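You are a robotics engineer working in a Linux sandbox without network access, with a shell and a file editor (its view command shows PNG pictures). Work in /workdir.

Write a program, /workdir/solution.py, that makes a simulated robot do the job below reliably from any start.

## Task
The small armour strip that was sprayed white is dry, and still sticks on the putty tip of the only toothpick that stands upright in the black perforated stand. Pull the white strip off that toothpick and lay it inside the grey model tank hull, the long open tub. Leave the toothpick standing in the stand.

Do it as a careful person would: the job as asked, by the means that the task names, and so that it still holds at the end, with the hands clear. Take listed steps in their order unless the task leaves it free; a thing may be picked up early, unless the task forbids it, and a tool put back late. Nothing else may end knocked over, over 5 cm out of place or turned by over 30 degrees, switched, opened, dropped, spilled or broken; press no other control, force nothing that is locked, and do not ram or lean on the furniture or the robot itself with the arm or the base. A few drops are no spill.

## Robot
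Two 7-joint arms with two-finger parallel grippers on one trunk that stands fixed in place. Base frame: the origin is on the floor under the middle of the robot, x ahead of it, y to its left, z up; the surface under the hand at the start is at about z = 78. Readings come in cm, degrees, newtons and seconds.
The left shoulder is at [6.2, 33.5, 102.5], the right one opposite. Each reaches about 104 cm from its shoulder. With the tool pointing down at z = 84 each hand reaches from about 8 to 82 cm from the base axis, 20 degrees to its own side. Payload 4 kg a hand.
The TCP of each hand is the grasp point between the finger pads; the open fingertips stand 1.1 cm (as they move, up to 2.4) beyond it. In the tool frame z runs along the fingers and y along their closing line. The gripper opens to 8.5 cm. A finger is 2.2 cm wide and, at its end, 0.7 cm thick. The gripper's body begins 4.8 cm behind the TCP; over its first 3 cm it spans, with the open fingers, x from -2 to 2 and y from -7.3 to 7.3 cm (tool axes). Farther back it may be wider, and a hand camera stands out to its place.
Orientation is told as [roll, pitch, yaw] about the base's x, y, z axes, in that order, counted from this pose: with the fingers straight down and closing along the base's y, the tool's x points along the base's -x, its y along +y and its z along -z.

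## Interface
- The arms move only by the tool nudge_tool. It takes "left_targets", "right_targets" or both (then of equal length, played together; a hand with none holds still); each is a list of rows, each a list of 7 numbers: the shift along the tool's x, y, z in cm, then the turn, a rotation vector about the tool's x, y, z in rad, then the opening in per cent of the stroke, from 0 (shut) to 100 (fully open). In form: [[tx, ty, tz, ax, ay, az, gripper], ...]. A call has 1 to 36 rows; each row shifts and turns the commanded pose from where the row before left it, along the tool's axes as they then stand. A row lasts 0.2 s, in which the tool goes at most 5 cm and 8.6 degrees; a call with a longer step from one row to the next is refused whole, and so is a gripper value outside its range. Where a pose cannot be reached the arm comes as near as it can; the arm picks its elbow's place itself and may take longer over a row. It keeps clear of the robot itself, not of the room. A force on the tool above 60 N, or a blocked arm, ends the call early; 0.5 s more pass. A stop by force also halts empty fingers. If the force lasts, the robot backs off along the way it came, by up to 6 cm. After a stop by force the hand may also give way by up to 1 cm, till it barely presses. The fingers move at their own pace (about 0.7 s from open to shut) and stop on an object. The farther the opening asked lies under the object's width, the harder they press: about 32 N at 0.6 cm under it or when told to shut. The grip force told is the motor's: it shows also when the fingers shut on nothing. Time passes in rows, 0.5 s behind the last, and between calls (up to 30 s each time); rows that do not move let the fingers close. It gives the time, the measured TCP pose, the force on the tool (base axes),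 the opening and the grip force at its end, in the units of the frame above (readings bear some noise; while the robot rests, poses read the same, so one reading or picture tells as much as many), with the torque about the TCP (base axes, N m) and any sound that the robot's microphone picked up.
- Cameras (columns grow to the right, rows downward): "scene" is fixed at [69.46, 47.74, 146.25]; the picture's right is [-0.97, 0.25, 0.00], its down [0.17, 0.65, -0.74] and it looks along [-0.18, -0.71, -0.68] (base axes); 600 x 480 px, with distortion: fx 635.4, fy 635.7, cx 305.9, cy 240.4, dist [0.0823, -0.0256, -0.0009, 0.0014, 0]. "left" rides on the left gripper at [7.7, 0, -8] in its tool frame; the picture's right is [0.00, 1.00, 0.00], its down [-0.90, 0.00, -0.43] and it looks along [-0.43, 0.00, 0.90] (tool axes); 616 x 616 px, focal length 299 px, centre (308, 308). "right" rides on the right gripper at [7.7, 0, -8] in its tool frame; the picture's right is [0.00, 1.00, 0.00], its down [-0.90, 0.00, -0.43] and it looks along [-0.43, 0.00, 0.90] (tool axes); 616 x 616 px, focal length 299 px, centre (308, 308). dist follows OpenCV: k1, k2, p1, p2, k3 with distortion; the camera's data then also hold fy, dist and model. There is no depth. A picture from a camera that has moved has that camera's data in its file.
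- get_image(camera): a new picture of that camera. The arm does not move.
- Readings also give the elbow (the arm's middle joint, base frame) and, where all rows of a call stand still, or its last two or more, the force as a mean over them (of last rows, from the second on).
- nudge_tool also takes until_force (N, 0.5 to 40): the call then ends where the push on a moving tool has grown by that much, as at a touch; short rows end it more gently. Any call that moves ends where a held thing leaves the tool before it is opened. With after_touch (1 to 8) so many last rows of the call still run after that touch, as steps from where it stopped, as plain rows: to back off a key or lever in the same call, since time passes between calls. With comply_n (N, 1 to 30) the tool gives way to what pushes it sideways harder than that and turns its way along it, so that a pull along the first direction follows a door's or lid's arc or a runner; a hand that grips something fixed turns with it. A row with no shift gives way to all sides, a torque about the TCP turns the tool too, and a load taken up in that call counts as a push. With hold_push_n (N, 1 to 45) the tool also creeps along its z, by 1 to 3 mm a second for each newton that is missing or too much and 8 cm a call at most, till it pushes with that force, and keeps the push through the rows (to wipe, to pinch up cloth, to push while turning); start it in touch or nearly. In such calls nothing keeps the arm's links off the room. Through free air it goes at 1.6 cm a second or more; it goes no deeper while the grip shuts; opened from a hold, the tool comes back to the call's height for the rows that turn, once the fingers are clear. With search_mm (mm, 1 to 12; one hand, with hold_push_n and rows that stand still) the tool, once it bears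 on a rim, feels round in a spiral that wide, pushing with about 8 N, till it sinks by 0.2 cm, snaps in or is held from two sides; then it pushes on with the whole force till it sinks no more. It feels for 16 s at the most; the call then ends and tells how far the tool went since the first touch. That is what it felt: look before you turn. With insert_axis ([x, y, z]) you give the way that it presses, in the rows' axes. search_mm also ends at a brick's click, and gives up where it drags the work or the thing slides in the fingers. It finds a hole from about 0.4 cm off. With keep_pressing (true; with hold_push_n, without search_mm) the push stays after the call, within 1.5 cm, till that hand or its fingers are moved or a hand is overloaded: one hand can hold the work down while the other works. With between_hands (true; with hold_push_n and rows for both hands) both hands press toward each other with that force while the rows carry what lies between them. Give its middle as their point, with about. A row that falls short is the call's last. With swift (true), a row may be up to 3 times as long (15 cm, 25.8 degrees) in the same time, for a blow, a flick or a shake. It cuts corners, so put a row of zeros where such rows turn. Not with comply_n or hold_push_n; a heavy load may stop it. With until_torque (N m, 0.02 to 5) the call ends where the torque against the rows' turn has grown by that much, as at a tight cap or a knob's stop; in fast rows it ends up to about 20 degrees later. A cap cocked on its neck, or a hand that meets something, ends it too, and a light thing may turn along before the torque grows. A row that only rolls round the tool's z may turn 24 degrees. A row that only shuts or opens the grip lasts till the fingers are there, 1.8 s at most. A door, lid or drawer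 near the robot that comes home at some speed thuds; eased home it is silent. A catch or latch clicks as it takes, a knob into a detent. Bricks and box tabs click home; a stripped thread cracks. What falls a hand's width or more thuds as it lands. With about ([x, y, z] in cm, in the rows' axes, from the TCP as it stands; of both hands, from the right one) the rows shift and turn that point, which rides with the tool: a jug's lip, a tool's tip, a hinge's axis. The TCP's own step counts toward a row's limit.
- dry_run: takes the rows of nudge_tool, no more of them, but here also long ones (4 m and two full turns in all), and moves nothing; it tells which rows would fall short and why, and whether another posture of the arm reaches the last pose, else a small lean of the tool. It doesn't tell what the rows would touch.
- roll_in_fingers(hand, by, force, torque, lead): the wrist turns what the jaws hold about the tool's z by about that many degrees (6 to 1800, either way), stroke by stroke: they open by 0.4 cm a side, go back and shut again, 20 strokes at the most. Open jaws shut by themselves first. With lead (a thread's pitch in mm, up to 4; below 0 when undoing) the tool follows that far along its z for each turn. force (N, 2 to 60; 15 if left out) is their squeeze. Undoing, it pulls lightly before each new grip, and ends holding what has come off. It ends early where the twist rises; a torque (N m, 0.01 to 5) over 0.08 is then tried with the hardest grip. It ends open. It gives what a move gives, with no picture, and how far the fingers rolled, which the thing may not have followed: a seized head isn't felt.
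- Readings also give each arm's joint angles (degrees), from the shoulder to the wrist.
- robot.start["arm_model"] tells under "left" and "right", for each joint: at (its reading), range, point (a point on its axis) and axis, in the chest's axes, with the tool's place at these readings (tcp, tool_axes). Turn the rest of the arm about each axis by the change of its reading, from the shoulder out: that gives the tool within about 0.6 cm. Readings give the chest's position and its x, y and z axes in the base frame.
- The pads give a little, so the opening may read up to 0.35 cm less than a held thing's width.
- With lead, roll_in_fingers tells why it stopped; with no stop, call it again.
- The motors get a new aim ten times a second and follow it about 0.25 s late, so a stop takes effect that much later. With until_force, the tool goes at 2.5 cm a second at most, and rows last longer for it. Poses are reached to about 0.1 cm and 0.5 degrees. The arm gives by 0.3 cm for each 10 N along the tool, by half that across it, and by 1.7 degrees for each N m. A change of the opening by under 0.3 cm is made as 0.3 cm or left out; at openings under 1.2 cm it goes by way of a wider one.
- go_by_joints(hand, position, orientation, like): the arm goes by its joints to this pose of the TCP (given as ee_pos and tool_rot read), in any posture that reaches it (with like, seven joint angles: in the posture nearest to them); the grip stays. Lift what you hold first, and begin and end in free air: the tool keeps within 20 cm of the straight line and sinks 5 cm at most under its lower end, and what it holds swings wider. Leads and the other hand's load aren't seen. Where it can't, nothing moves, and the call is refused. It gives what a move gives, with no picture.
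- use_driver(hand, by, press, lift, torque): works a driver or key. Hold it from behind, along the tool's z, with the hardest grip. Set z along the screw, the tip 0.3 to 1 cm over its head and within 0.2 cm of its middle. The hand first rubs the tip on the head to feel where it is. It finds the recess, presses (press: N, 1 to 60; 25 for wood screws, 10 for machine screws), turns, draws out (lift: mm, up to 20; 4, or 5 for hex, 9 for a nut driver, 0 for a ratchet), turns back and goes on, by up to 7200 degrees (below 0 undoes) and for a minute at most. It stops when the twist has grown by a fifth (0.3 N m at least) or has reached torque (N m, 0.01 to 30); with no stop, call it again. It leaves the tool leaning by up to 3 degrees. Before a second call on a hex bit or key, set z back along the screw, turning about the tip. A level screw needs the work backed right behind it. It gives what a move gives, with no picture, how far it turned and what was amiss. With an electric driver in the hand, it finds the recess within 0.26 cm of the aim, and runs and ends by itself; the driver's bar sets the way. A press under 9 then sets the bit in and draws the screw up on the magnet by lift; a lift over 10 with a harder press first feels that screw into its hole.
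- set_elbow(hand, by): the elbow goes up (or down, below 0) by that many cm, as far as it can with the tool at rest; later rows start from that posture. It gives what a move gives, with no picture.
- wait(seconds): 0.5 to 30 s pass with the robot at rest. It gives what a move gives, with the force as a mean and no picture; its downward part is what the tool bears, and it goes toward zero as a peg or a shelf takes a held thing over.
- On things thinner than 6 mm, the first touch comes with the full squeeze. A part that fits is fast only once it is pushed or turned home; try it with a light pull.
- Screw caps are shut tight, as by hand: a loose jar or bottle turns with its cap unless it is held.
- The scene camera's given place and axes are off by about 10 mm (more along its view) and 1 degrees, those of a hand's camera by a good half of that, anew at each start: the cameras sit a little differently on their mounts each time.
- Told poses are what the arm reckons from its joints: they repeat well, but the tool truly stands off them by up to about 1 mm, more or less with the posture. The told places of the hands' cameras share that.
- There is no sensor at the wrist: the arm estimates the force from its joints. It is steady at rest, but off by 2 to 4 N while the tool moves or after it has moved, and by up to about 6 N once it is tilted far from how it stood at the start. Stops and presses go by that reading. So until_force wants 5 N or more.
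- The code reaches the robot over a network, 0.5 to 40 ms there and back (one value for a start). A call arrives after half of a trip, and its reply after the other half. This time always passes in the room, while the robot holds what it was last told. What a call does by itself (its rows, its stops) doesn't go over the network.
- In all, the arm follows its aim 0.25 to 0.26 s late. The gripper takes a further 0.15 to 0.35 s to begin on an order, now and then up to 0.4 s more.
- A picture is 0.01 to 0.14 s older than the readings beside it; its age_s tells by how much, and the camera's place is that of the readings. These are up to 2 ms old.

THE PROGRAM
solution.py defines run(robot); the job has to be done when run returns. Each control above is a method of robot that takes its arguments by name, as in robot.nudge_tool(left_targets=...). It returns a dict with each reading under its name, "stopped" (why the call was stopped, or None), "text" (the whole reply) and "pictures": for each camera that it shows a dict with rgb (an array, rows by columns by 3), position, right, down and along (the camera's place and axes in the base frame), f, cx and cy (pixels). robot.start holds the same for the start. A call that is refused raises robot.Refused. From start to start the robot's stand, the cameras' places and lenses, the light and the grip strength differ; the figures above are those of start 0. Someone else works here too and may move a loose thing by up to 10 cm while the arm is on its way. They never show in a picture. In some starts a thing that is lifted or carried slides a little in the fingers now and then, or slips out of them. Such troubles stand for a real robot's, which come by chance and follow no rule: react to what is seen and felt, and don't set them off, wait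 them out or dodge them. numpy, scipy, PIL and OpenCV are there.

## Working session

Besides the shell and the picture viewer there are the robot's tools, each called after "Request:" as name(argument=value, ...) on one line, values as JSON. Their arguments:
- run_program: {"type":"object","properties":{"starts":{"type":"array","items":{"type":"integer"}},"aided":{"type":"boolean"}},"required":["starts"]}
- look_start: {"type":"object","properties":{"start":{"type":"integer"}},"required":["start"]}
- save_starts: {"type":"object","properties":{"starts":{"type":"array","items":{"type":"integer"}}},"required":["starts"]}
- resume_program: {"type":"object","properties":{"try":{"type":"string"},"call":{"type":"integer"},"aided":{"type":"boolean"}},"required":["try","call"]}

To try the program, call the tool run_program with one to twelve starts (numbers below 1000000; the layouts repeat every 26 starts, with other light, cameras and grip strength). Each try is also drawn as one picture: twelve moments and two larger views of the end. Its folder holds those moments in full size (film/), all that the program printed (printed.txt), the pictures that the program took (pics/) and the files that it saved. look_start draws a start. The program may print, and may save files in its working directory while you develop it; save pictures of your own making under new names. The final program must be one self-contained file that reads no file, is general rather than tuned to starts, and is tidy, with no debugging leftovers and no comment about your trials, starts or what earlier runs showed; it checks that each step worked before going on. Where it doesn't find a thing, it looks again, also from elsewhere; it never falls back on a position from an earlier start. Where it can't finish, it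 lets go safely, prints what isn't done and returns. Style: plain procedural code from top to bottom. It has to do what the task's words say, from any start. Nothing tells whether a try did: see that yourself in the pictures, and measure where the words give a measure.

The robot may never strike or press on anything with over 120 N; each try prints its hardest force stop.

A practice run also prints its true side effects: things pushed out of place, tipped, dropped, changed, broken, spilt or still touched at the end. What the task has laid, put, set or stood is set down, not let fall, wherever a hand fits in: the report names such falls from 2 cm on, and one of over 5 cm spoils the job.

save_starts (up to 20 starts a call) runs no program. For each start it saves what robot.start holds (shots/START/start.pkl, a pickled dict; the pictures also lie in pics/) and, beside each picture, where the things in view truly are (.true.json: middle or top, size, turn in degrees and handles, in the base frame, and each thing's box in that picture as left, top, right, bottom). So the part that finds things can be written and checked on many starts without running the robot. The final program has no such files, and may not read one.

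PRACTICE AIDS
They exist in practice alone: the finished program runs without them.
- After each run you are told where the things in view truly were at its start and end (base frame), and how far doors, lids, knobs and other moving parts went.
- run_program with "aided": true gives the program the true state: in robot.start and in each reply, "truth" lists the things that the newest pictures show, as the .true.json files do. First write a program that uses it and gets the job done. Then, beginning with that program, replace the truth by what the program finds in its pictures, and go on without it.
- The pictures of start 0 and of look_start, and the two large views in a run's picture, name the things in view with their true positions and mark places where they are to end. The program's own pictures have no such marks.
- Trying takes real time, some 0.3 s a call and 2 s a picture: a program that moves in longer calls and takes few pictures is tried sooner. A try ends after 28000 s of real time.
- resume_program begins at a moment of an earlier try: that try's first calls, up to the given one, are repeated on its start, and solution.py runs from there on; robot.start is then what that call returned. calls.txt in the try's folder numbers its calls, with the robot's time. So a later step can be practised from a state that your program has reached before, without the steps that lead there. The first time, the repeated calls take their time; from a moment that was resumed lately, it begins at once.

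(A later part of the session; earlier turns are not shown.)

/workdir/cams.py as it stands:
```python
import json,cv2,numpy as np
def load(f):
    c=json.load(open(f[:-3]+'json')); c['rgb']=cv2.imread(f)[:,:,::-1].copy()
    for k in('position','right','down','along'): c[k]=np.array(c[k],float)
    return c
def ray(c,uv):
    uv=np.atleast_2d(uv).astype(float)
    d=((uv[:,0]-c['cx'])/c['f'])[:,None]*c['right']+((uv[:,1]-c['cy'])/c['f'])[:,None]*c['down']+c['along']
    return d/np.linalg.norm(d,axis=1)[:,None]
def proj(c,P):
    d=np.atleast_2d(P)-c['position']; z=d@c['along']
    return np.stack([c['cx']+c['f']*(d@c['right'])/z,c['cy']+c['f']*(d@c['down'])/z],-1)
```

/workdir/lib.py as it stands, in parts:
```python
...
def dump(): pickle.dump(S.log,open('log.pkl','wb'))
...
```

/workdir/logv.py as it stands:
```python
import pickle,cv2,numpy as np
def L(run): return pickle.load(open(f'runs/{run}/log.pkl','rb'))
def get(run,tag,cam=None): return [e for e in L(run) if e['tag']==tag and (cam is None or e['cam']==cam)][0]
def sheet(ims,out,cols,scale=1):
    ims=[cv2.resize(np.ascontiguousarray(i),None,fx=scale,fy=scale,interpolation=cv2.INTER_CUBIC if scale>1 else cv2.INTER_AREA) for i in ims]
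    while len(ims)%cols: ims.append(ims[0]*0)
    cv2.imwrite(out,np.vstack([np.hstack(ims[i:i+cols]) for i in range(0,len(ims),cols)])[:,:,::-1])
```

View /workdir/m1.png

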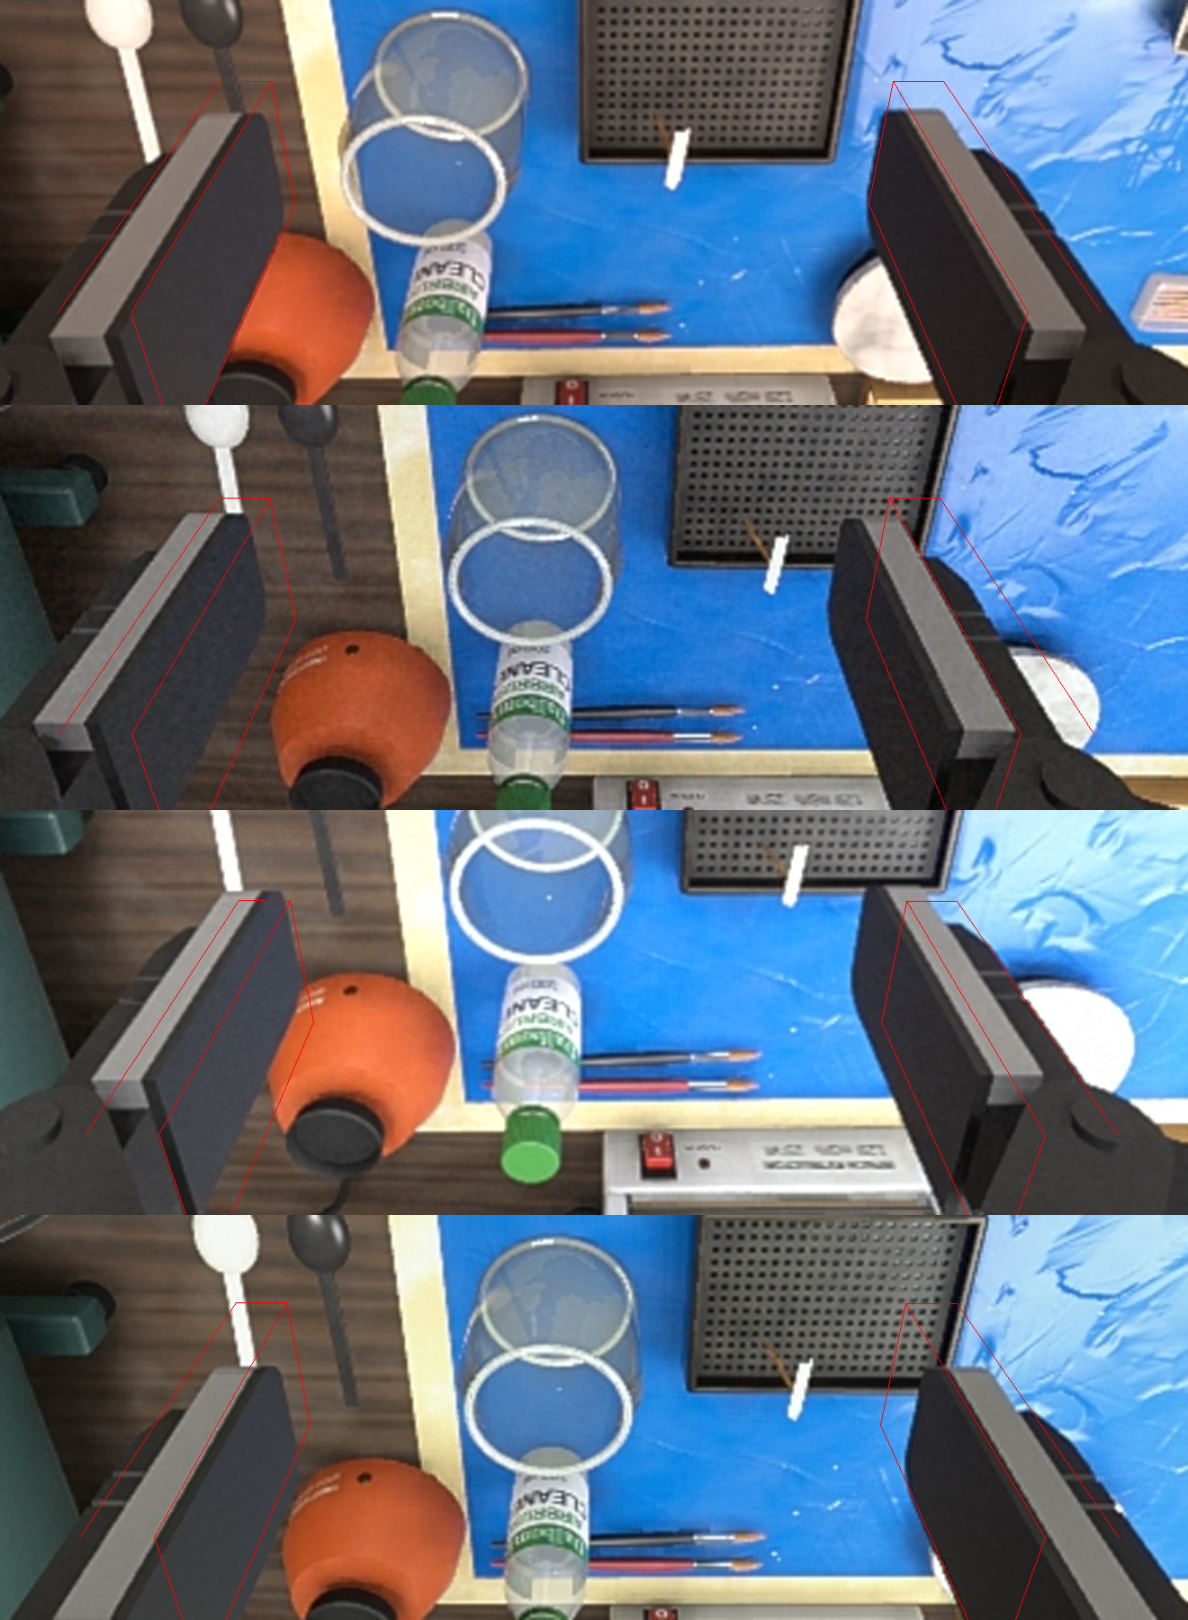

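```bash
cd /workdir && cat > t1.py <<'E'
from logv import *
from cams import *
from lib import *
for run in ['012_start0','013_start9']:
  for e in L(run):
    c=e['pic']; p,R=e['pose']
    C=np.column_stack([c['right'],c['down'],c['along']])
    N=np.array([[0,1,0],[-.9,0,-.43],[-.43,0,.9]]).T; N/=np.linalg.norm(N,axis=0)
    print(run,e['tag'],e['cam'],R.T@(np.array(c['position'])-p),np.degrees(Rot.from_matrix(N.T@R.T@C).as_rotvec()),e['gap'],c.get('age_s'))
print(c.keys(),c['position'],c['right'],p)
E
python3 t1.py
```

```text
012_start0 start left [ 7.64  0.06 -7.98] [ 0.16  0.03 -0.04] 8.51 0.035
012_start0 start right [ 7.56  0.06 -8.04] [ 0.05  0.   -0.03] 8.51 0.034
012_start0 lookout left [ 7.65  0.04 -7.92] [ 0.07  0.03 -0.05] 8.51 0.05
012_start0 lookout right [ 7.58  0.08 -8.05] [0.15 0.07 0.02] 8.51 0.043
012_start0 lookout2 right [ 7.56  0.04 -8.03] [0.08 0.04 0.02] 8.51 0.027
012_start0 view0 right [ 7.67  0.16 -8.01] [ 0.11 -0.05 -0.02] 8.51 0.027
012_start0 view1 right [ 7.83  0.08 -8.02] [ 0.04 -0.   -0.04] 8.51 0.042
012_start0 pre0 right [ 7.75  0.12 -7.95] [ 0.11 -0.1  -0.01] 8.51 0.051
012_start0 pre right [ 7.74  0.15 -7.96] [ 0.06 -0.11 -0.05] 4.4 0.035
012_start0 gripped right [ 7.78  0.1  -7.99] [ 0.1  -0.03 -0.02] 2.81 0.048
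012_start0 far left [ 7.67 -0.02 -8.01] [-0.01  0.06 -0.04] 2.0 0.033
012_start0 mid left [ 7.65 -0.   -7.98] [-0.03  0.08 -0.  ] 2.0 0.033
012_start0 near left [ 7.64 -0.02 -7.97] [-0.05 -0.02 -0.07] 2.0 0.051
012_start0 in left [ 7.63 -0.   -8.  ] [ 0.02 -0.03 -0.14] 2.0 0.033
012_start0 pull left [ 7.62 -0.01 -8.01] [-0.02  0.05 -0.04] 0.18 0.033
012_start0 pulled right [ 7.76  0.14 -7.95] [ 0.07 -0.12 -0.03] 2.81 0.05
012_start0 after left [ 7.62 -0.03 -8.  ] [-0.04 -0.04 -0.08] 2.0 0.032
012_start0 hull left [ 7.65  0.02 -7.96] [0.08 0.07 0.05] 8.51 0.038
012_start0 turned right [ 7.82 -0.05 -7.99] [-0.03 -0.05 -0.1 ] 2.81 0.03
012_start0 lane right [ 7.8  -0.02 -8.  ] [-0.07 -0.06 -0.06] 2.81 0.046
012_start0 over right [ 7.81 -0.03 -8.  ] [-0.   -0.06 -0.05] 2.81 0.043
012_start0 down right [ 7.81 -0.04 -8.  ] [-0.01 -0.06 -0.06] 2.81 0.025
012_start0 open right [ 7.81 -0.07 -8.  ] [-0.02 -0.01  0.  ] 3.81 0.027
012_start0 end right [ 7.84 -0.06 -8.  ] [-0.03 -0.04 -0.  ] 3.81 0.044
013_start9 start left [ 7.7  -0.02 -7.98] [ 0.06 -0.03 -0.06] 8.53 0.093
013_start9 start right [ 7.62 -0.08 -8.  ] [ 0.07  0.02 -0.03] 8.53 0.095
013_start9 lookout left [ 7.65  0.   -7.99] [ 0.15  0.02 -0.  ] 8.53 0.117
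013_start9 lookout right [ 7.61 -0.1  -8.01] [ 0.13  0.02 -0.05] 8.53 0.1
013_start9 lookout2 right [ 7.63 -0.08 -8.01] [ 0.12 -0.04  0.03] 8.53 0.113
013_start9 view0 right [ 7.59  0.   -8.02] [ 0.01 -0.07 -0.01] 8.53 0.093
013_start9 view1 right [ 7.67  0.09 -8.04] [-0.02 -0.04  0.02] 8.53 0.101
013_start9 pre0 right [ 7.63  0.1  -8.03] [ 0.01 -0.04 -0.  ] 8.53 0.096
013_start9 pre right [ 7.62  0.08 -8.04] [ 0.   -0.03 -0.  ] 4.43 0.109
013_start9 gripped right [ 7.64  0.09 -8.04] [-0.   -0.05 -0.04] 2.75 0.101
013_start9 far left [ 7.66  0.01 -7.97] [ 0.1  -0.01 -0.08] 2.08 0.124
013_start9 mid left [ 7.66 -0.05 -7.96] [ 0.07  0.08 -0.03] 2.08 0.103
013_start9 near left [ 7.66 -0.02 -7.96] [ 0.1   0.07 -0.03] 2.08 0.119
013_start9 in left [ 7.67 -0.01 -7.95] [ 0.04  0.   -0.04] 2.08 0.094
013_start9 pull left [ 7.64  0.   -7.96] [ 0.12  0.03 -0.03] 0.19 0.107
013_start9 pulled right [ 7.65  0.11 -8.06] [ 0.01 -0.06 -0.04] 2.75 0.115
013_start9 after left [ 7.69 -0.01 -7.94] [ 0.06 -0.04 -0.07] 2.0 0.095
013_start9 hull left [ 7.67 -0.   -7.95] [ 0.08 -0.05 -0.  ] 8.53 0.096
013_start9 turned right [ 7.79  0.06 -8.01] [-0.04  0.03  0.03] 2.75 0.125
013_start9 lane right [ 7.77  0.05 -8.02] [-0.04  0.05 -0.03] 2.48 0.118
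013_start9 over right [ 7.76  0.08 -8.01] [ 0.03  0.03 -0.03] 2.48 0.098
013_start9 down right [ 7.78  0.08 -7.99] [-0.03 -0.01  0.03] 2.51 0.115
013_start9 open right [ 7.79  0.09 -8.04] [-0.06  0.04 -0.01] 3.81 0.118
013_start9 end right [ 7.78  0.09 -8.04] [ 0.04  0.01 -0.03] 3.81 0.107
dict_keys(['position', 'right', 'down', 'along', 'f', 'cx', 'cy', 'age_s', 'rgb']) [72.94  9.76 95.78] [ 0.01 -1.   -0.04] [66.95 10.14 86.34]
```

```bash
cd /workdir && cat > cal.py <<'E'
import numpy as np, cv2, pickle
from scipy.spatial.transform import Rotation as Rot
from scipy.ndimage import map_coordinates
from scipy.optimize import least_squares
np.set_printoptions(precision=2,suppress=True,linewidth=200)
N=np.array([[0,1,0],[-.9026,0,-.4305],[-.4305,0,.9026]]).T
P0=np.array([7.7,0,-8.])
def px(pic,x,P):
    d=(P-P0-x[:3])@(N@Rot.from_rotvec(x[3:6]).as_matrix())
    return d[...,:2]/d[...,2:]*pic['f']+[pic['cx']-.5,pic['cy']-.5]
def samp(im,uv): return map_coordinates(im,[uv[...,1],uv[...,0]],order=1,mode='nearest')
def edges(gap,G):
    a,b,z0,z1=G; g=gap/2; P=[];I=[];K=[]
    for s in(-1,1):
        for z in np.linspace(z0+.2,z1-.2,16):
            P.append([1.1,s*(g+a),z]); I.append([0,s,0]); K.append(0)
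            if z<z1-1.2: P.append([1.1,s*(g+b),z]); I.append([0,-s,0]); K.append(1)
        for y in np.linspace(a+.12,b-.12,5):
            P.append([1.1,s*(g+y),z0]); I.append([0,0,1]); K.append(2)
            P.append([1.1,s*(g+y),z1]); I.append([0,0,-1]); K.append(3)
    return np.array(P),np.array(I,float),np.array(K)
def normals(pic,x,P,I):
    T=np.cross(I,[1,0,0]); uv=px(pic,x,P); t=px(pic,x,P+.01*T)-uv; n=t[:,::-1]*[1,-1]; n/=np.linalg.norm(n,axis=1)[:,None]
    return uv,n*np.sign(((px(pic,x,P+.01*I)-uv)*n).sum(1))[:,None]
def coarse(pic,gap,G):
    L=cv2.GaussianBlur(np.log(pic['rgb'].min(2)+12.),(0,0),1.2)
    P,I,K=edges(gap,G); _,n=normals(pic,np.zeros(6),P,I)
    r=np.arange(-1.2,1.21,.1); T=np.stack(np.meshgrid(r,r,r),-1).reshape(-1,1,3)
    uv=px(pic,np.zeros(6),P-T); s=samp(L,uv+2.5*n)-samp(L,uv-2.5*n)
    s[:,K==3]=abs(s[:,K==3]); s=np.clip(s,-.3,.5).mean(1)
    return np.r_[T[s.argmax(),0],0,0,0],s.max()
def measure(pic,gap,G,x,w=3):
    L=cv2.GaussianBlur(pic['rgb'].astype(np.float32),(0,0),.7).mean(2)
    P,I,K=edges(gap,G); uv,n=normals(pic,x,P,I); o=np.arange(-w,w+.01,.1)
    q=uv[:,None]+o[None,:,None]*n[:,None]; s=samp(L,q+.8*n[:,None])-samp(L,q-.8*n[:,None]); s[K==3]=abs(s[K==3])
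    return uv+o[s.argmax(1)][:,None]*n,n,s.max(1),K
if __name__=='__main__':
    G=np.array([.15,.7,-2.65,1.05]); D=[]
    for s in range(40):
        st=pickle.load(open(f'shots/{s}/start.pkl','rb'))
        for h in('left','right'):
            pic=st['pictures'][h]; gap=st[h+'_finger_gap']; x,sc=coarse(pic,gap,G); D.append([pic,gap,x,sc])
    X=np.array([d[2] for d in D]); print(X.mean(0),X.std(0),abs(X).max(0),np.array([d[3] for d in D]))
    for it in range(4):
        R=[]
        for d in D:
            m,n,s,K=measure(d[0],d[1],G,d[2],4 if it<2 else 2.5)
            def res(y): return np.r_[((px(d[0],y[:6],edges(d[1],G+y[6:])[0])-m)*n).sum(1)/.3,y[:3]/.4,y[3:6]/.006,y[6:]/.05]
            r=least_squares(res,np.r_[d[2],0,0,0,0],loss='soft_l1'); d[2]=r.x[:6]; R.append(r.x)
        R=np.array(R); print('mean',R.mean(0)*[1,1,1,57,57,57,1,1,1,1],'\nstd',R.std(0)*[1,1,1,57,57,57,10,10,10,10]); G=G+R.mean(0)[6:]; print(np.round(G,3).tolist())
E
python3 cal.py
```

```text
[0.06 0.05 0.   0.   0.   0.  ] [0.38 0.35 0.6  0.   0.   0.  ] [0.9 1.1 1.2 0.  0.  0. ] [0.42 0.42 0.47 0.45 0.44 0.44 0.44 0.44 0.43 0.44 0.44 0.43 0.43 0.43 0.43 0.42 0.45 0.44 0.43 0.43 0.43 0.46 0.42 0.46 0.43 0.44 0.42 0.44 0.44 0.41 0.44 0.43 0.45 0.34 0.45 0.43 0.43 0.46 0.45
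 0.42 0.45 0.42 0.43 0.45 0.42 0.45 0.41 0.43 0.45 0.45 0.43 0.42 0.44 0.42 0.45 0.4  0.44 0.42 0.46 0.44 0.46 0.43 0.46 0.43 0.44 0.43 0.46 0.44 0.45 0.44 0.43 0.27 0.46 0.43 0.43 0.44 0.44 0.42
 0.43 0.42]Traceback (most recent call last):
  File "/workdir/cal.py", line 49, in <module>
    r=least_squares(res,np.r_[d[2],0,0,0,0],loss='soft_l1'); d[2]=r.x[:6]; R.append(r.x)
    return func(*args, **kwargs)
    result = trf(vector_fun.fun, vector_fun.jac, x0, f0, J0, lb, ub, ftol, xtol,
                 gtol, max_nfev, x_scale, loss_function, tr_solver,
                 tr_options.copy(), verbose, callback=callback_wrapped)
    return trf_no_bounds(
        fun, jac, x0, f0, J0, ftol, xtol, gtol, max_nfev, x_scale,
        loss_function, tr_solver, tr_options, verbose, callback=callback)
    f_new = fun(x_new)
    self._update_fun()
    ~~~~~~~~~~~~~~~~^^
    self.f = self.fun_wrapped(xp_copy(self.x))
             ~~~~~~~~~~~~~~~~^^^^^^^^^^^^^^^^^
    return np.atleast_1d(self.fun(x))
                         ~~~~~~~~^^^
    return self.f(x, *self.args, **self.kwargs)
           ~~~~~~^^^^^^^^^^^^^^^^^^^^^^^^^^^^^^
  File "/workdir/cal.py", line 48, in res
    def res(y): return np.r_[((px(d[0],y[:6],edges(d[1],G+y[6:])[0])-m)*n).sum(1)/.3,y[:3]/.4,y[3:6]/.006,y[6:]/.05]
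                               ~~~~~~~~~~~~~~~~~~~~~~~~~~~~~~~~~~~~~^~
ValueError: operands could not be broadcast together with shapes (72,2) (74,2) 
```

```bash
cd /workdir && sed -i 's/for z in np.linspace(z0+.2,z1-.2,16):/for i,z in enumerate(np.linspace(z0+.2,z1-.2,16)):/; s/if z<z1-1.2:/if i<11:/' cal.py && cat >> cal.py <<'E'
    from logv import sheet
    ims=[]
    for d in D[:16]:
        s=4; o=[]
        uv=px(d[0],d[2],edges(d[1],G)[0]); 
        for half in (uv[:len(uv)//2],uv[len(uv)//2:]):
            x0,y0=(half.mean(0)-[48,55]).astype(int)
            im=cv2.resize(d[0]['rgb'][y0:y0+100,x0:x0+96],None,fx=s,fy=s,interpolation=cv2.INTER_CUBIC)
            for u in half: cv2.circle(im,tuple(np.round((u-[x0,y0]+.5)*s-.5).astype(int)),1,(255,0,0),-1)
            ims.append(im)
    sheet(ims[:16],'m1.png',4)
E
python3 cal.py | tail -12
```

```text
mean [ 0.05  0.05  0.02  0.11 -0.02 -0.    0.03 -0.    0.06 -0.05] 
std [0.37 0.35 0.57 0.32 0.33 0.3  0.13 0.13 0.63 0.54]
[0.176, 0.695, -2.593, 0.998]
mean [ 0.06  0.05  0.02  0.05 -0.01  0.01  0.    0.    0.03 -0.03] 
std [0.37 0.34 0.57 0.31 0.32 0.39 0.14 0.14 0.58 0.52]
[0.181, 0.7, -2.567, 0.971]
mean [ 0.06  0.05  0.01  0.06 -0.02  0.    0.    0.    0.01 -0.01] 
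std [0.37 0.34 0.57 0.31 0.31 0.4  0.13 0.13 0.45 0.42]
[0.183, 0.702, -2.556, 0.96]
mean [ 0.06  0.05  0.    0.07 -0.02  0.    0.    0.    0.01 -0.01] 
std [0.37 0.34 0.57 0.33 0.32 0.39 0.12 0.12 0.38 0.37]
[0.184, 0.703, -2.548, 0.953]
```

View /workdir/m1.png

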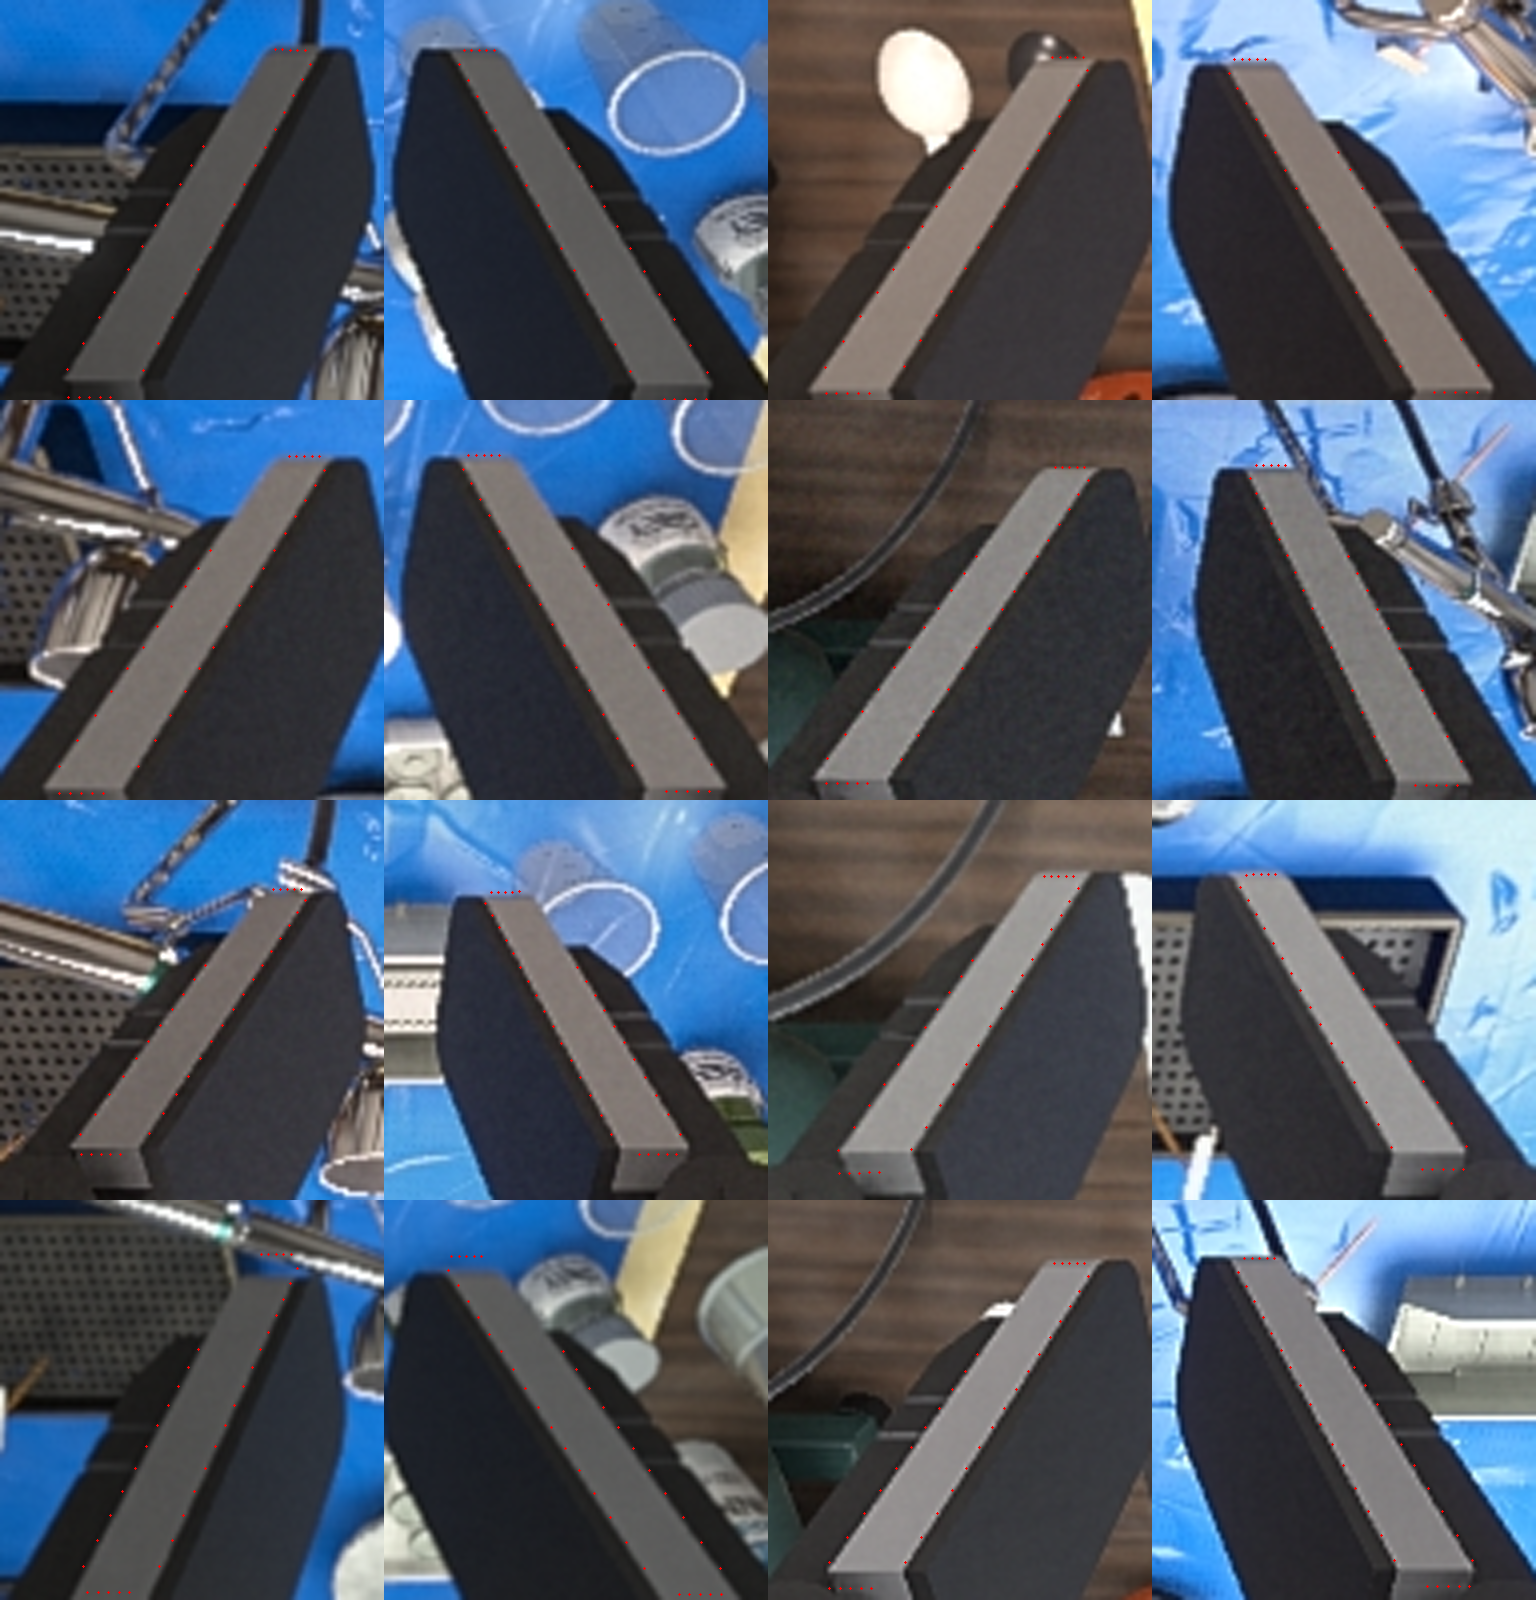

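```bash
cd /workdir && cat > cal.py <<'E'
import numpy as np, cv2, pickle
from scipy.spatial.transform import Rotation as Rot
from scipy.ndimage import map_coordinates
from scipy.optimize import least_squares
from logv import *
np.set_printoptions(precision=2,suppress=True,linewidth=200)
N=np.array([[0,1,0],[-.9026,0,-.4305],[-.4305,0,.9026]]).T
P0=np.array([7.7,0,-8.])
def px(pic,x,P):
    d=(P-P0-x[:3])@(N@Rot.from_rotvec(x[3:6]).as_matrix())
    return d[...,:2]/d[...,2:]*pic['f']+[pic['cx']-.5,pic['cy']-.5]
def samp(im,uv): return map_coordinates(im,[uv[...,1],uv[...,0]],order=1,mode='nearest')
def edges(gap,G):
    a,b,z0,z1,w,i0,z2=G; g=gap/2; P=[];T=[];I=[];K=[]
    for s in(-1,1):
        for k,(A,B,ins,n) in enumerate([((1.1,a,z0+.2),(1.1,a,z1-.2),(0,1,0),12),((1.1,b,z0+.2),(1.1,b,z1-1.3),(0,-1,0),8),((1.1,a+.12,z0),(1.1,b-.12,z0),(0,0,1),4),
             ((1.1,a,z1),(1.1,b-.12,z1),(0,0,-1),6),((.7,i0,z2),(-.8,i0,z2),(0,0,1),10),((-w,i0,z1-.5),(-w,i0,z0+1),(-1,0,0),8)]):
            for t in np.linspace(0,1,n):
                P.append((np.add(A,np.subtract(B,A)*t)+[0,g,0])*[1,s,1]); T.append(np.subtract(B,A)*[1,s,1]); I.append(np.multiply(ins,[1,s,1])); K.append(k)
    return np.array(P),np.array(T),np.array(I,float),np.array(K)
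def normals(pic,x,P,T,I):
    uv=px(pic,x,P); t=px(pic,x,P+.01*T)-uv; n=t[:,::-1]*[1,-1]; n/=np.linalg.norm(n,axis=1)[:,None]
    return uv,n*np.sign(((px(pic,x,P+.01*I)-uv)*n).sum(1))[:,None]
def mean_image(pics): return np.mean([np.log(p['rgb'].astype(np.float32)+12) for p in pics],0)
def contrast(M,uv,n,K,d):
    s=np.stack([samp(M[...,c],uv+d*n)-samp(M[...,c],uv-d*n) for c in range(3)],-1)
    return np.where((K==3),abs(s).mean(-1),s.mean(-1))
def coarse(pic,M,gap,G):
    M=cv2.GaussianBlur(M,(0,0),1.2)
    P,T,I,K=edges(gap,G); _,n=normals(pic,np.zeros(6),P,T,I)
    r=np.arange(-1.2,1.21,.1); X=np.stack(np.meshgrid(r,r,np.arange(-1.8,1.81,.1)),-1).reshape(-1,1,3)
    s=contrast(M,px(pic,np.zeros(6),P-X),n,K,2); s=np.clip(s,-.3,.6).mean(1)
    return np.r_[X[s.argmax(),0],0,0,0],s.max()
def measure(pic,M,gap,G,x,w=3):
    M=cv2.GaussianBlur(np.exp(M),(0,0),.7)
    P,T,I,K=edges(gap,G); uv,n=normals(pic,x,P,T,I); o=np.arange(-w,w+.01,.1)
    s=contrast(M,uv+o[:,None,None]*n,n,K,.8)
    return uv+o[s.argmax(0)][:,None]*n,n,s.max(0),K
RUNS=['012_start%d'%i for i in range(3)]+['013_start%d'%i for i in range(3,11)]
if __name__=='__main__':
    G=np.array([.18,.7,-2.5,1.05,1.1,0,1.05]); D=[]
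    for run in RUNS:
        l=L(run)
        for h in('left','right'):
            es=[e for e in l if e['cam']==h and e['gap']>8.3][:5]; pics=[e['pic'] for e in es]; M=mean_image(pics); gap=es[0]['gap']
            x,sc=coarse(pics[0],M,gap,G); D.append([pics[0],gap,x,sc,M,run,h])
    X=np.array([d[2] for d in D]); print(X.mean(0),X.std(0),abs(X).max(0),np.array([d[3] for d in D]))
    for it in range(5):
        R=[]
        for d in D:
            m,n,s,K=measure(d[0],d[4],d[1],G,d[2],3 if it<2 else 2)
            def res(y): return np.r_[((px(d[0],y[:6],edges(d[1],G+y[6:])[0])-m)*n).sum(1)/.3,y[:3]/.5,y[3:6]/.006,y[6:]/[.03,.03,.05,.05,.03,.02,.05]]
            r=least_squares(res,np.r_[d[2],np.zeros(7)],loss='soft_l1'); d[2]=r.x[:6]; R.append(r.x)
        R=np.array(R); print('mean',R.mean(0)*([1,1,1,57,57,57]+[10]*7),'\nstd',R.std(0)*([1,1,1,57,57,57]+[10]*7)); G=G+R.mean(0)[6:]; print(np.round(G,3).tolist())
    pickle.dump({(d[5],d[6]):d[2] for d in D},open('cal.pkl','wb'))
    ims=[]
    for d in D[:16]:
        s=4; o=[]
        uv=px(d[0],d[2],edges(d[1],G)[0]); 
        for half in (uv[:len(uv)//2],):
            x0,y0=(half.mean(0)-[55,40]).astype(int)
            im=cv2.resize(np.clip(np.exp(d[4])*1.3-12,0,255).astype(np.uint8)[y0:y0+100,x0:x0+96],None,fx=s,fy=s,interpolation=cv2.INTER_CUBIC)
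            for u in half: cv2.circle(im,tuple(np.round((u-[x0,y0]+.5)*s-.5).astype(int)),1,(255,0,0),-1)
            ims.append(im)
    sheet(ims[:12],'m1.png',4)
E
python3 cal.py | tail -12
```

```text
mean [ 0.01  0.   -0.03  0.16  0.03 -0.04 -0.01 -0.01  0.02 -0.13  0.01  0.    0.1 ] 
std [0.37 0.36 0.6  0.34 0.29 0.32 0.04 0.04 0.09 0.1  0.07 0.03 0.06]
[0.177, 0.693, -2.501, 0.932, 1.059, 0.01, 1.212]
mean [ 0.01  0.   -0.03  0.17  0.03 -0.04 -0.02 -0.02 -0.02  0.    0.04  0.01  0.02] 
std [0.37 0.36 0.6  0.33 0.28 0.31 0.04 0.03 0.09 0.11 0.07 0.02 0.07]
[0.175, 0.691, -2.503, 0.932, 1.063, 0.011, 1.214]
mean [ 0.01  0.   -0.03  0.17  0.03 -0.04 -0.02 -0.02 -0.01 -0.02  0.04  0.01  0.03] 
std [0.37 0.36 0.6  0.34 0.28 0.32 0.04 0.03 0.09 0.11 0.07 0.02 0.06]
[0.173, 0.689, -2.504, 0.93, 1.067, 0.011, 1.217]
mean [ 0.    0.   -0.03  0.17  0.03 -0.04 -0.01 -0.02 -0.   -0.03  0.03  0.01  0.03] 
std [0.37 0.36 0.6  0.34 0.29 0.32 0.04 0.03 0.09 0.11 0.06 0.02 0.06]
[0.172, 0.688, -2.504, 0.928, 1.07, 0.012, 1.22]
```

View /workdir/m1.png

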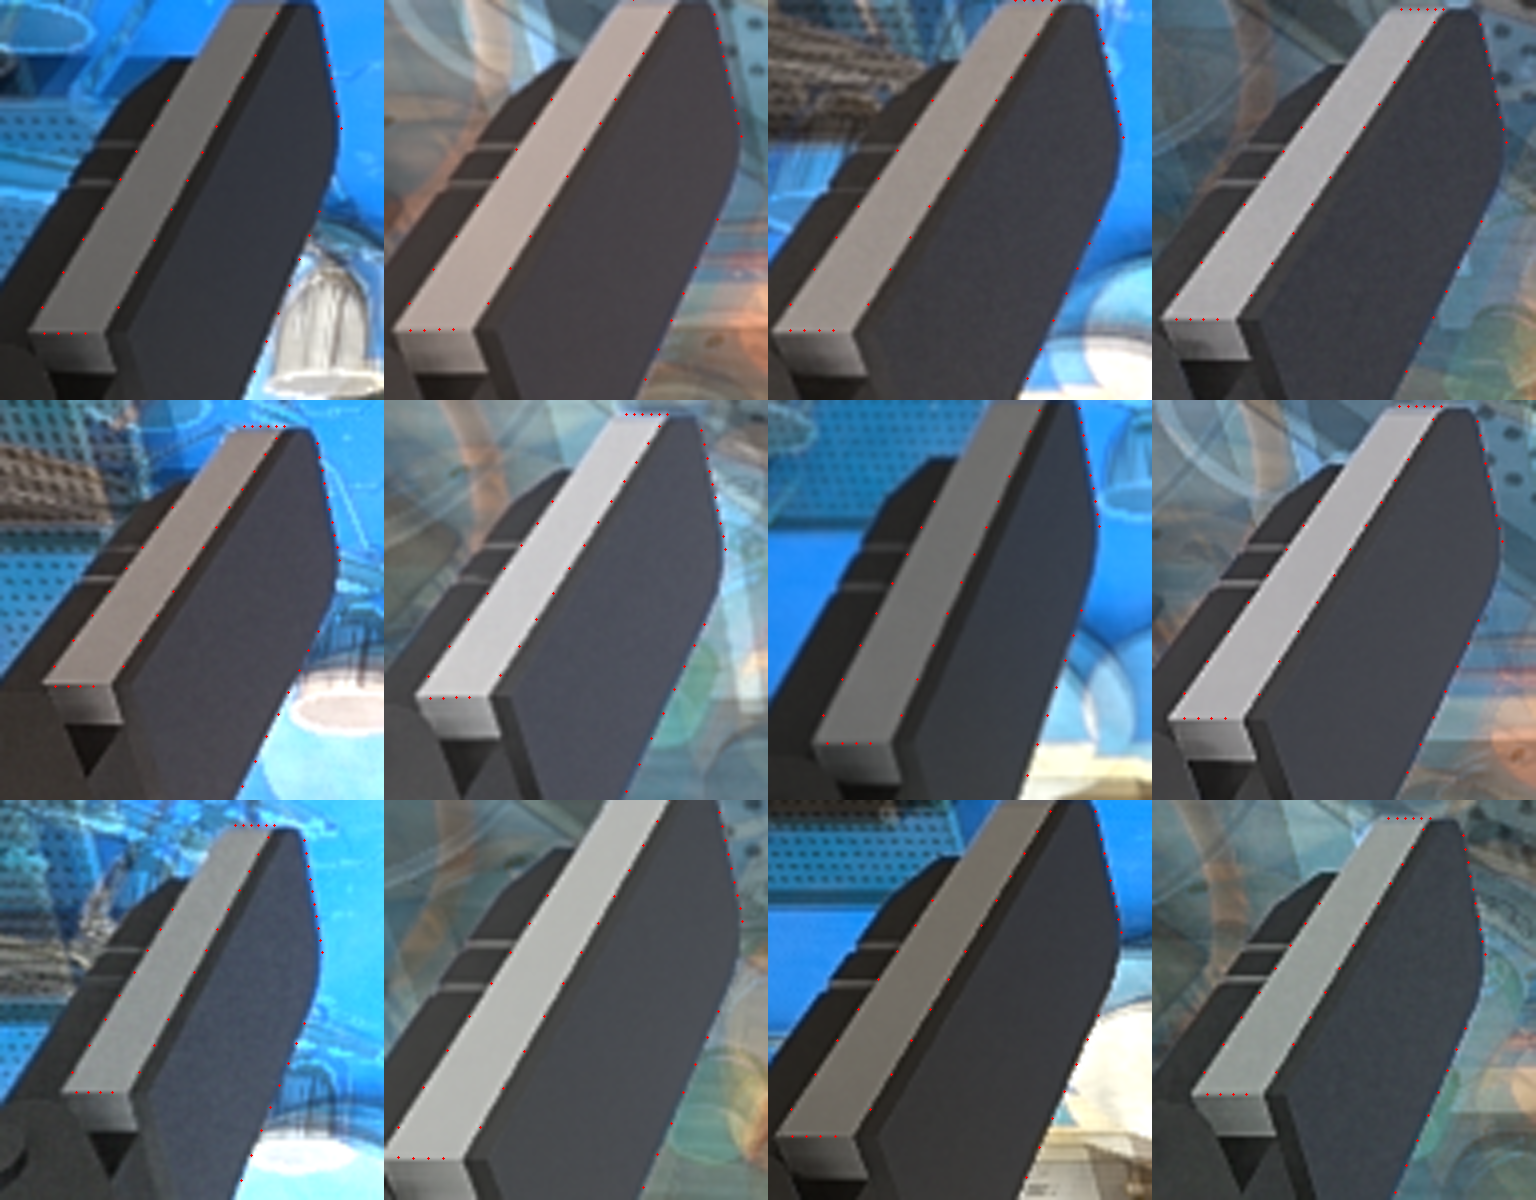

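```bash
cd /workdir && cat > t1.py <<'E'
from logv import *
from cams import *
from lib import *
ims=[]
for run in ['012_start0','012_start1','013_start5','013_start7','013_start9']:
  l=L(run)
  for tag in ['lookout','view0','view1','pre0','pre','gripped']:
    e=[e for e in l if e['tag']==tag and e['cam']=='right'][0]; c=e['pic']
    for k in('position','right','down','along'): c[k]=np.array(c[k],float)
    t=[t for t in e['truth'] if t['name']=='painted armour strip'][0]
    u,v=proj(c,np.array(t['centre'])-[0,0,1.5])[0].astype(int)
    ims.append(c['rgb'][v-65:v+65,u-65:u+65])
sheet(ims,'m1.png',6,2)
E
python3 t1.py
```

```text
(no output)
```

View /workdir/m1.png

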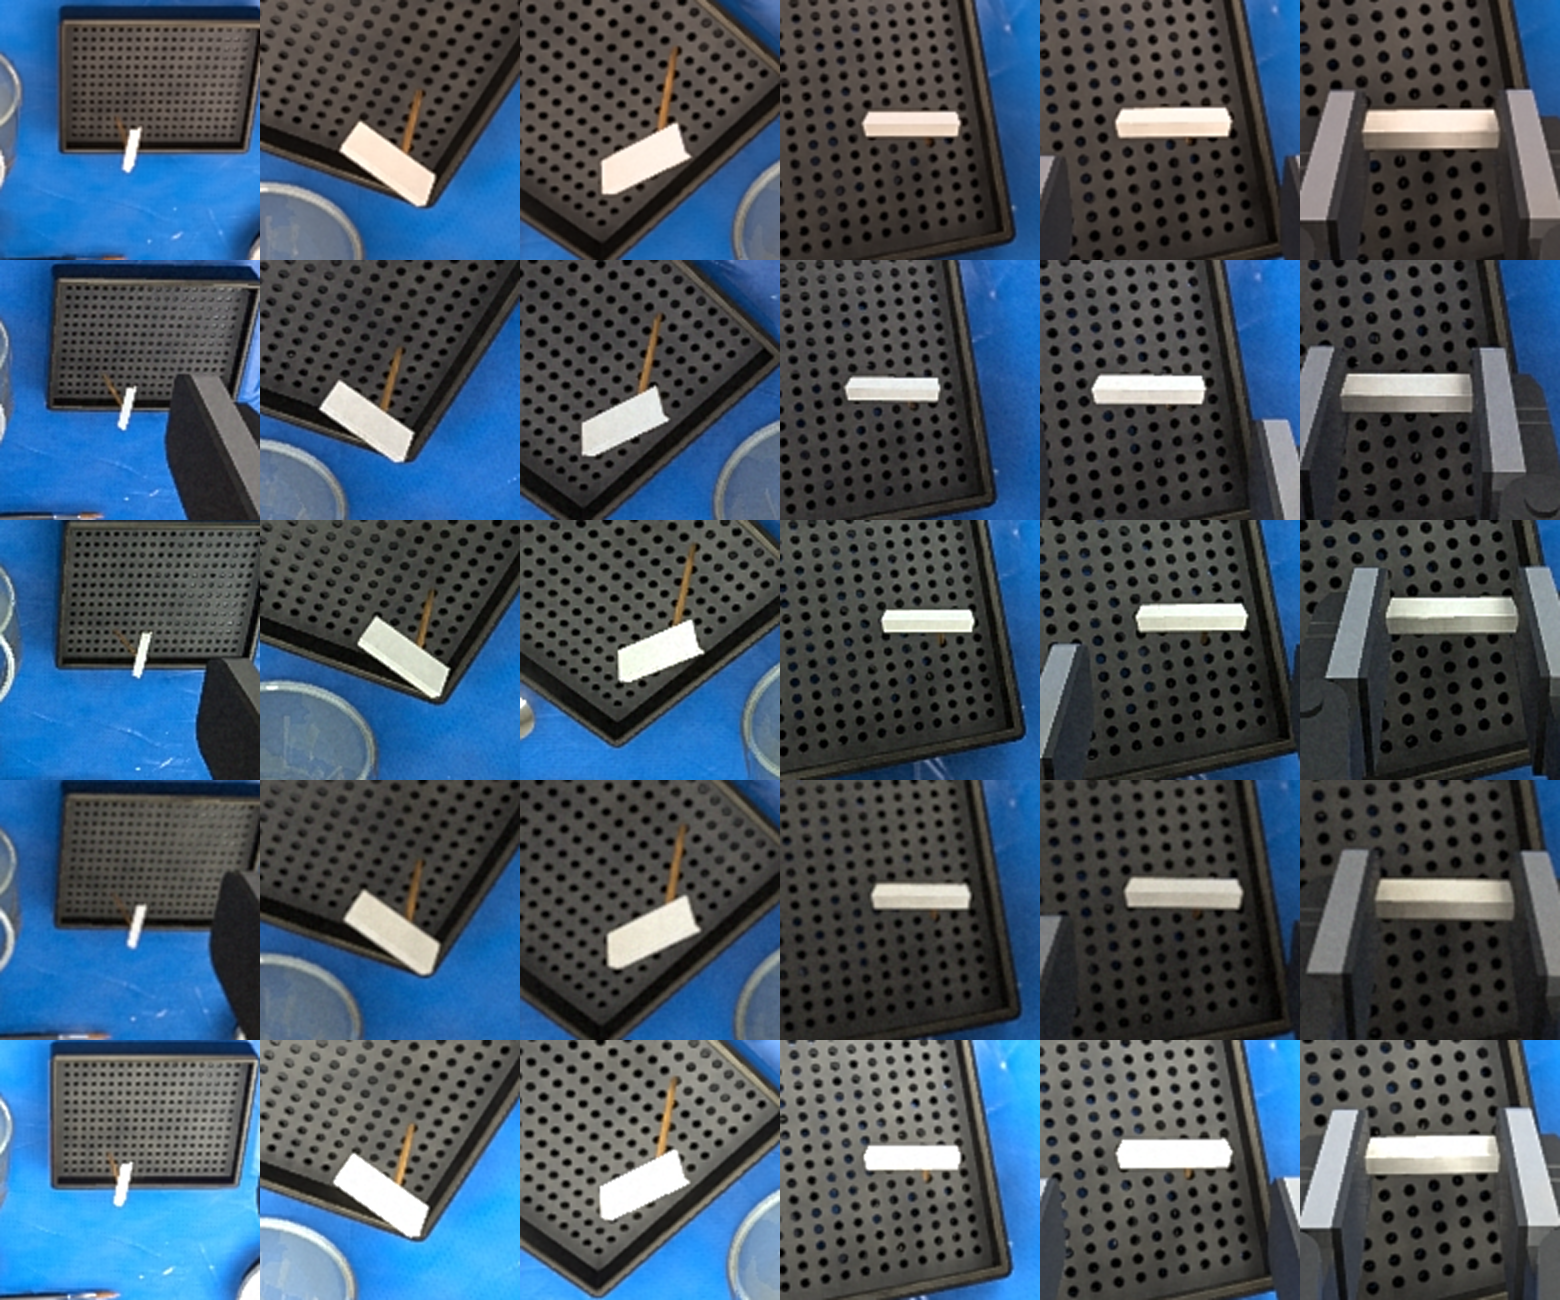

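```bash
cd /workdir && cat > t1.py <<'E'
from logv import *
from cams import *
from lib import *
ims=[]
for run in ['012_start0','012_start1','013_start5','013_start7','013_start9']:
  l=L(run)
  for tag in ['mid','near','in','pull','after']:
    e=[e for e in l if e['tag']==tag and e['cam']=='left'][0]; c=e['pic']
    for k in('position','right','down','along'): c[k]=np.array(c[k],float)
    t=[t for t in l[6]['truth'] if t['name']=='painted armour strip'][0]
    u,v=proj(c,np.array(t['centre'])-[0,0,2])[0].astype(int)
    ims.append(c['rgb'][v-75:v+75,u-75:u+75])
sheet(ims,'m1.png',5,2)
E
python3 t1.py
```

```text
(no output)
```

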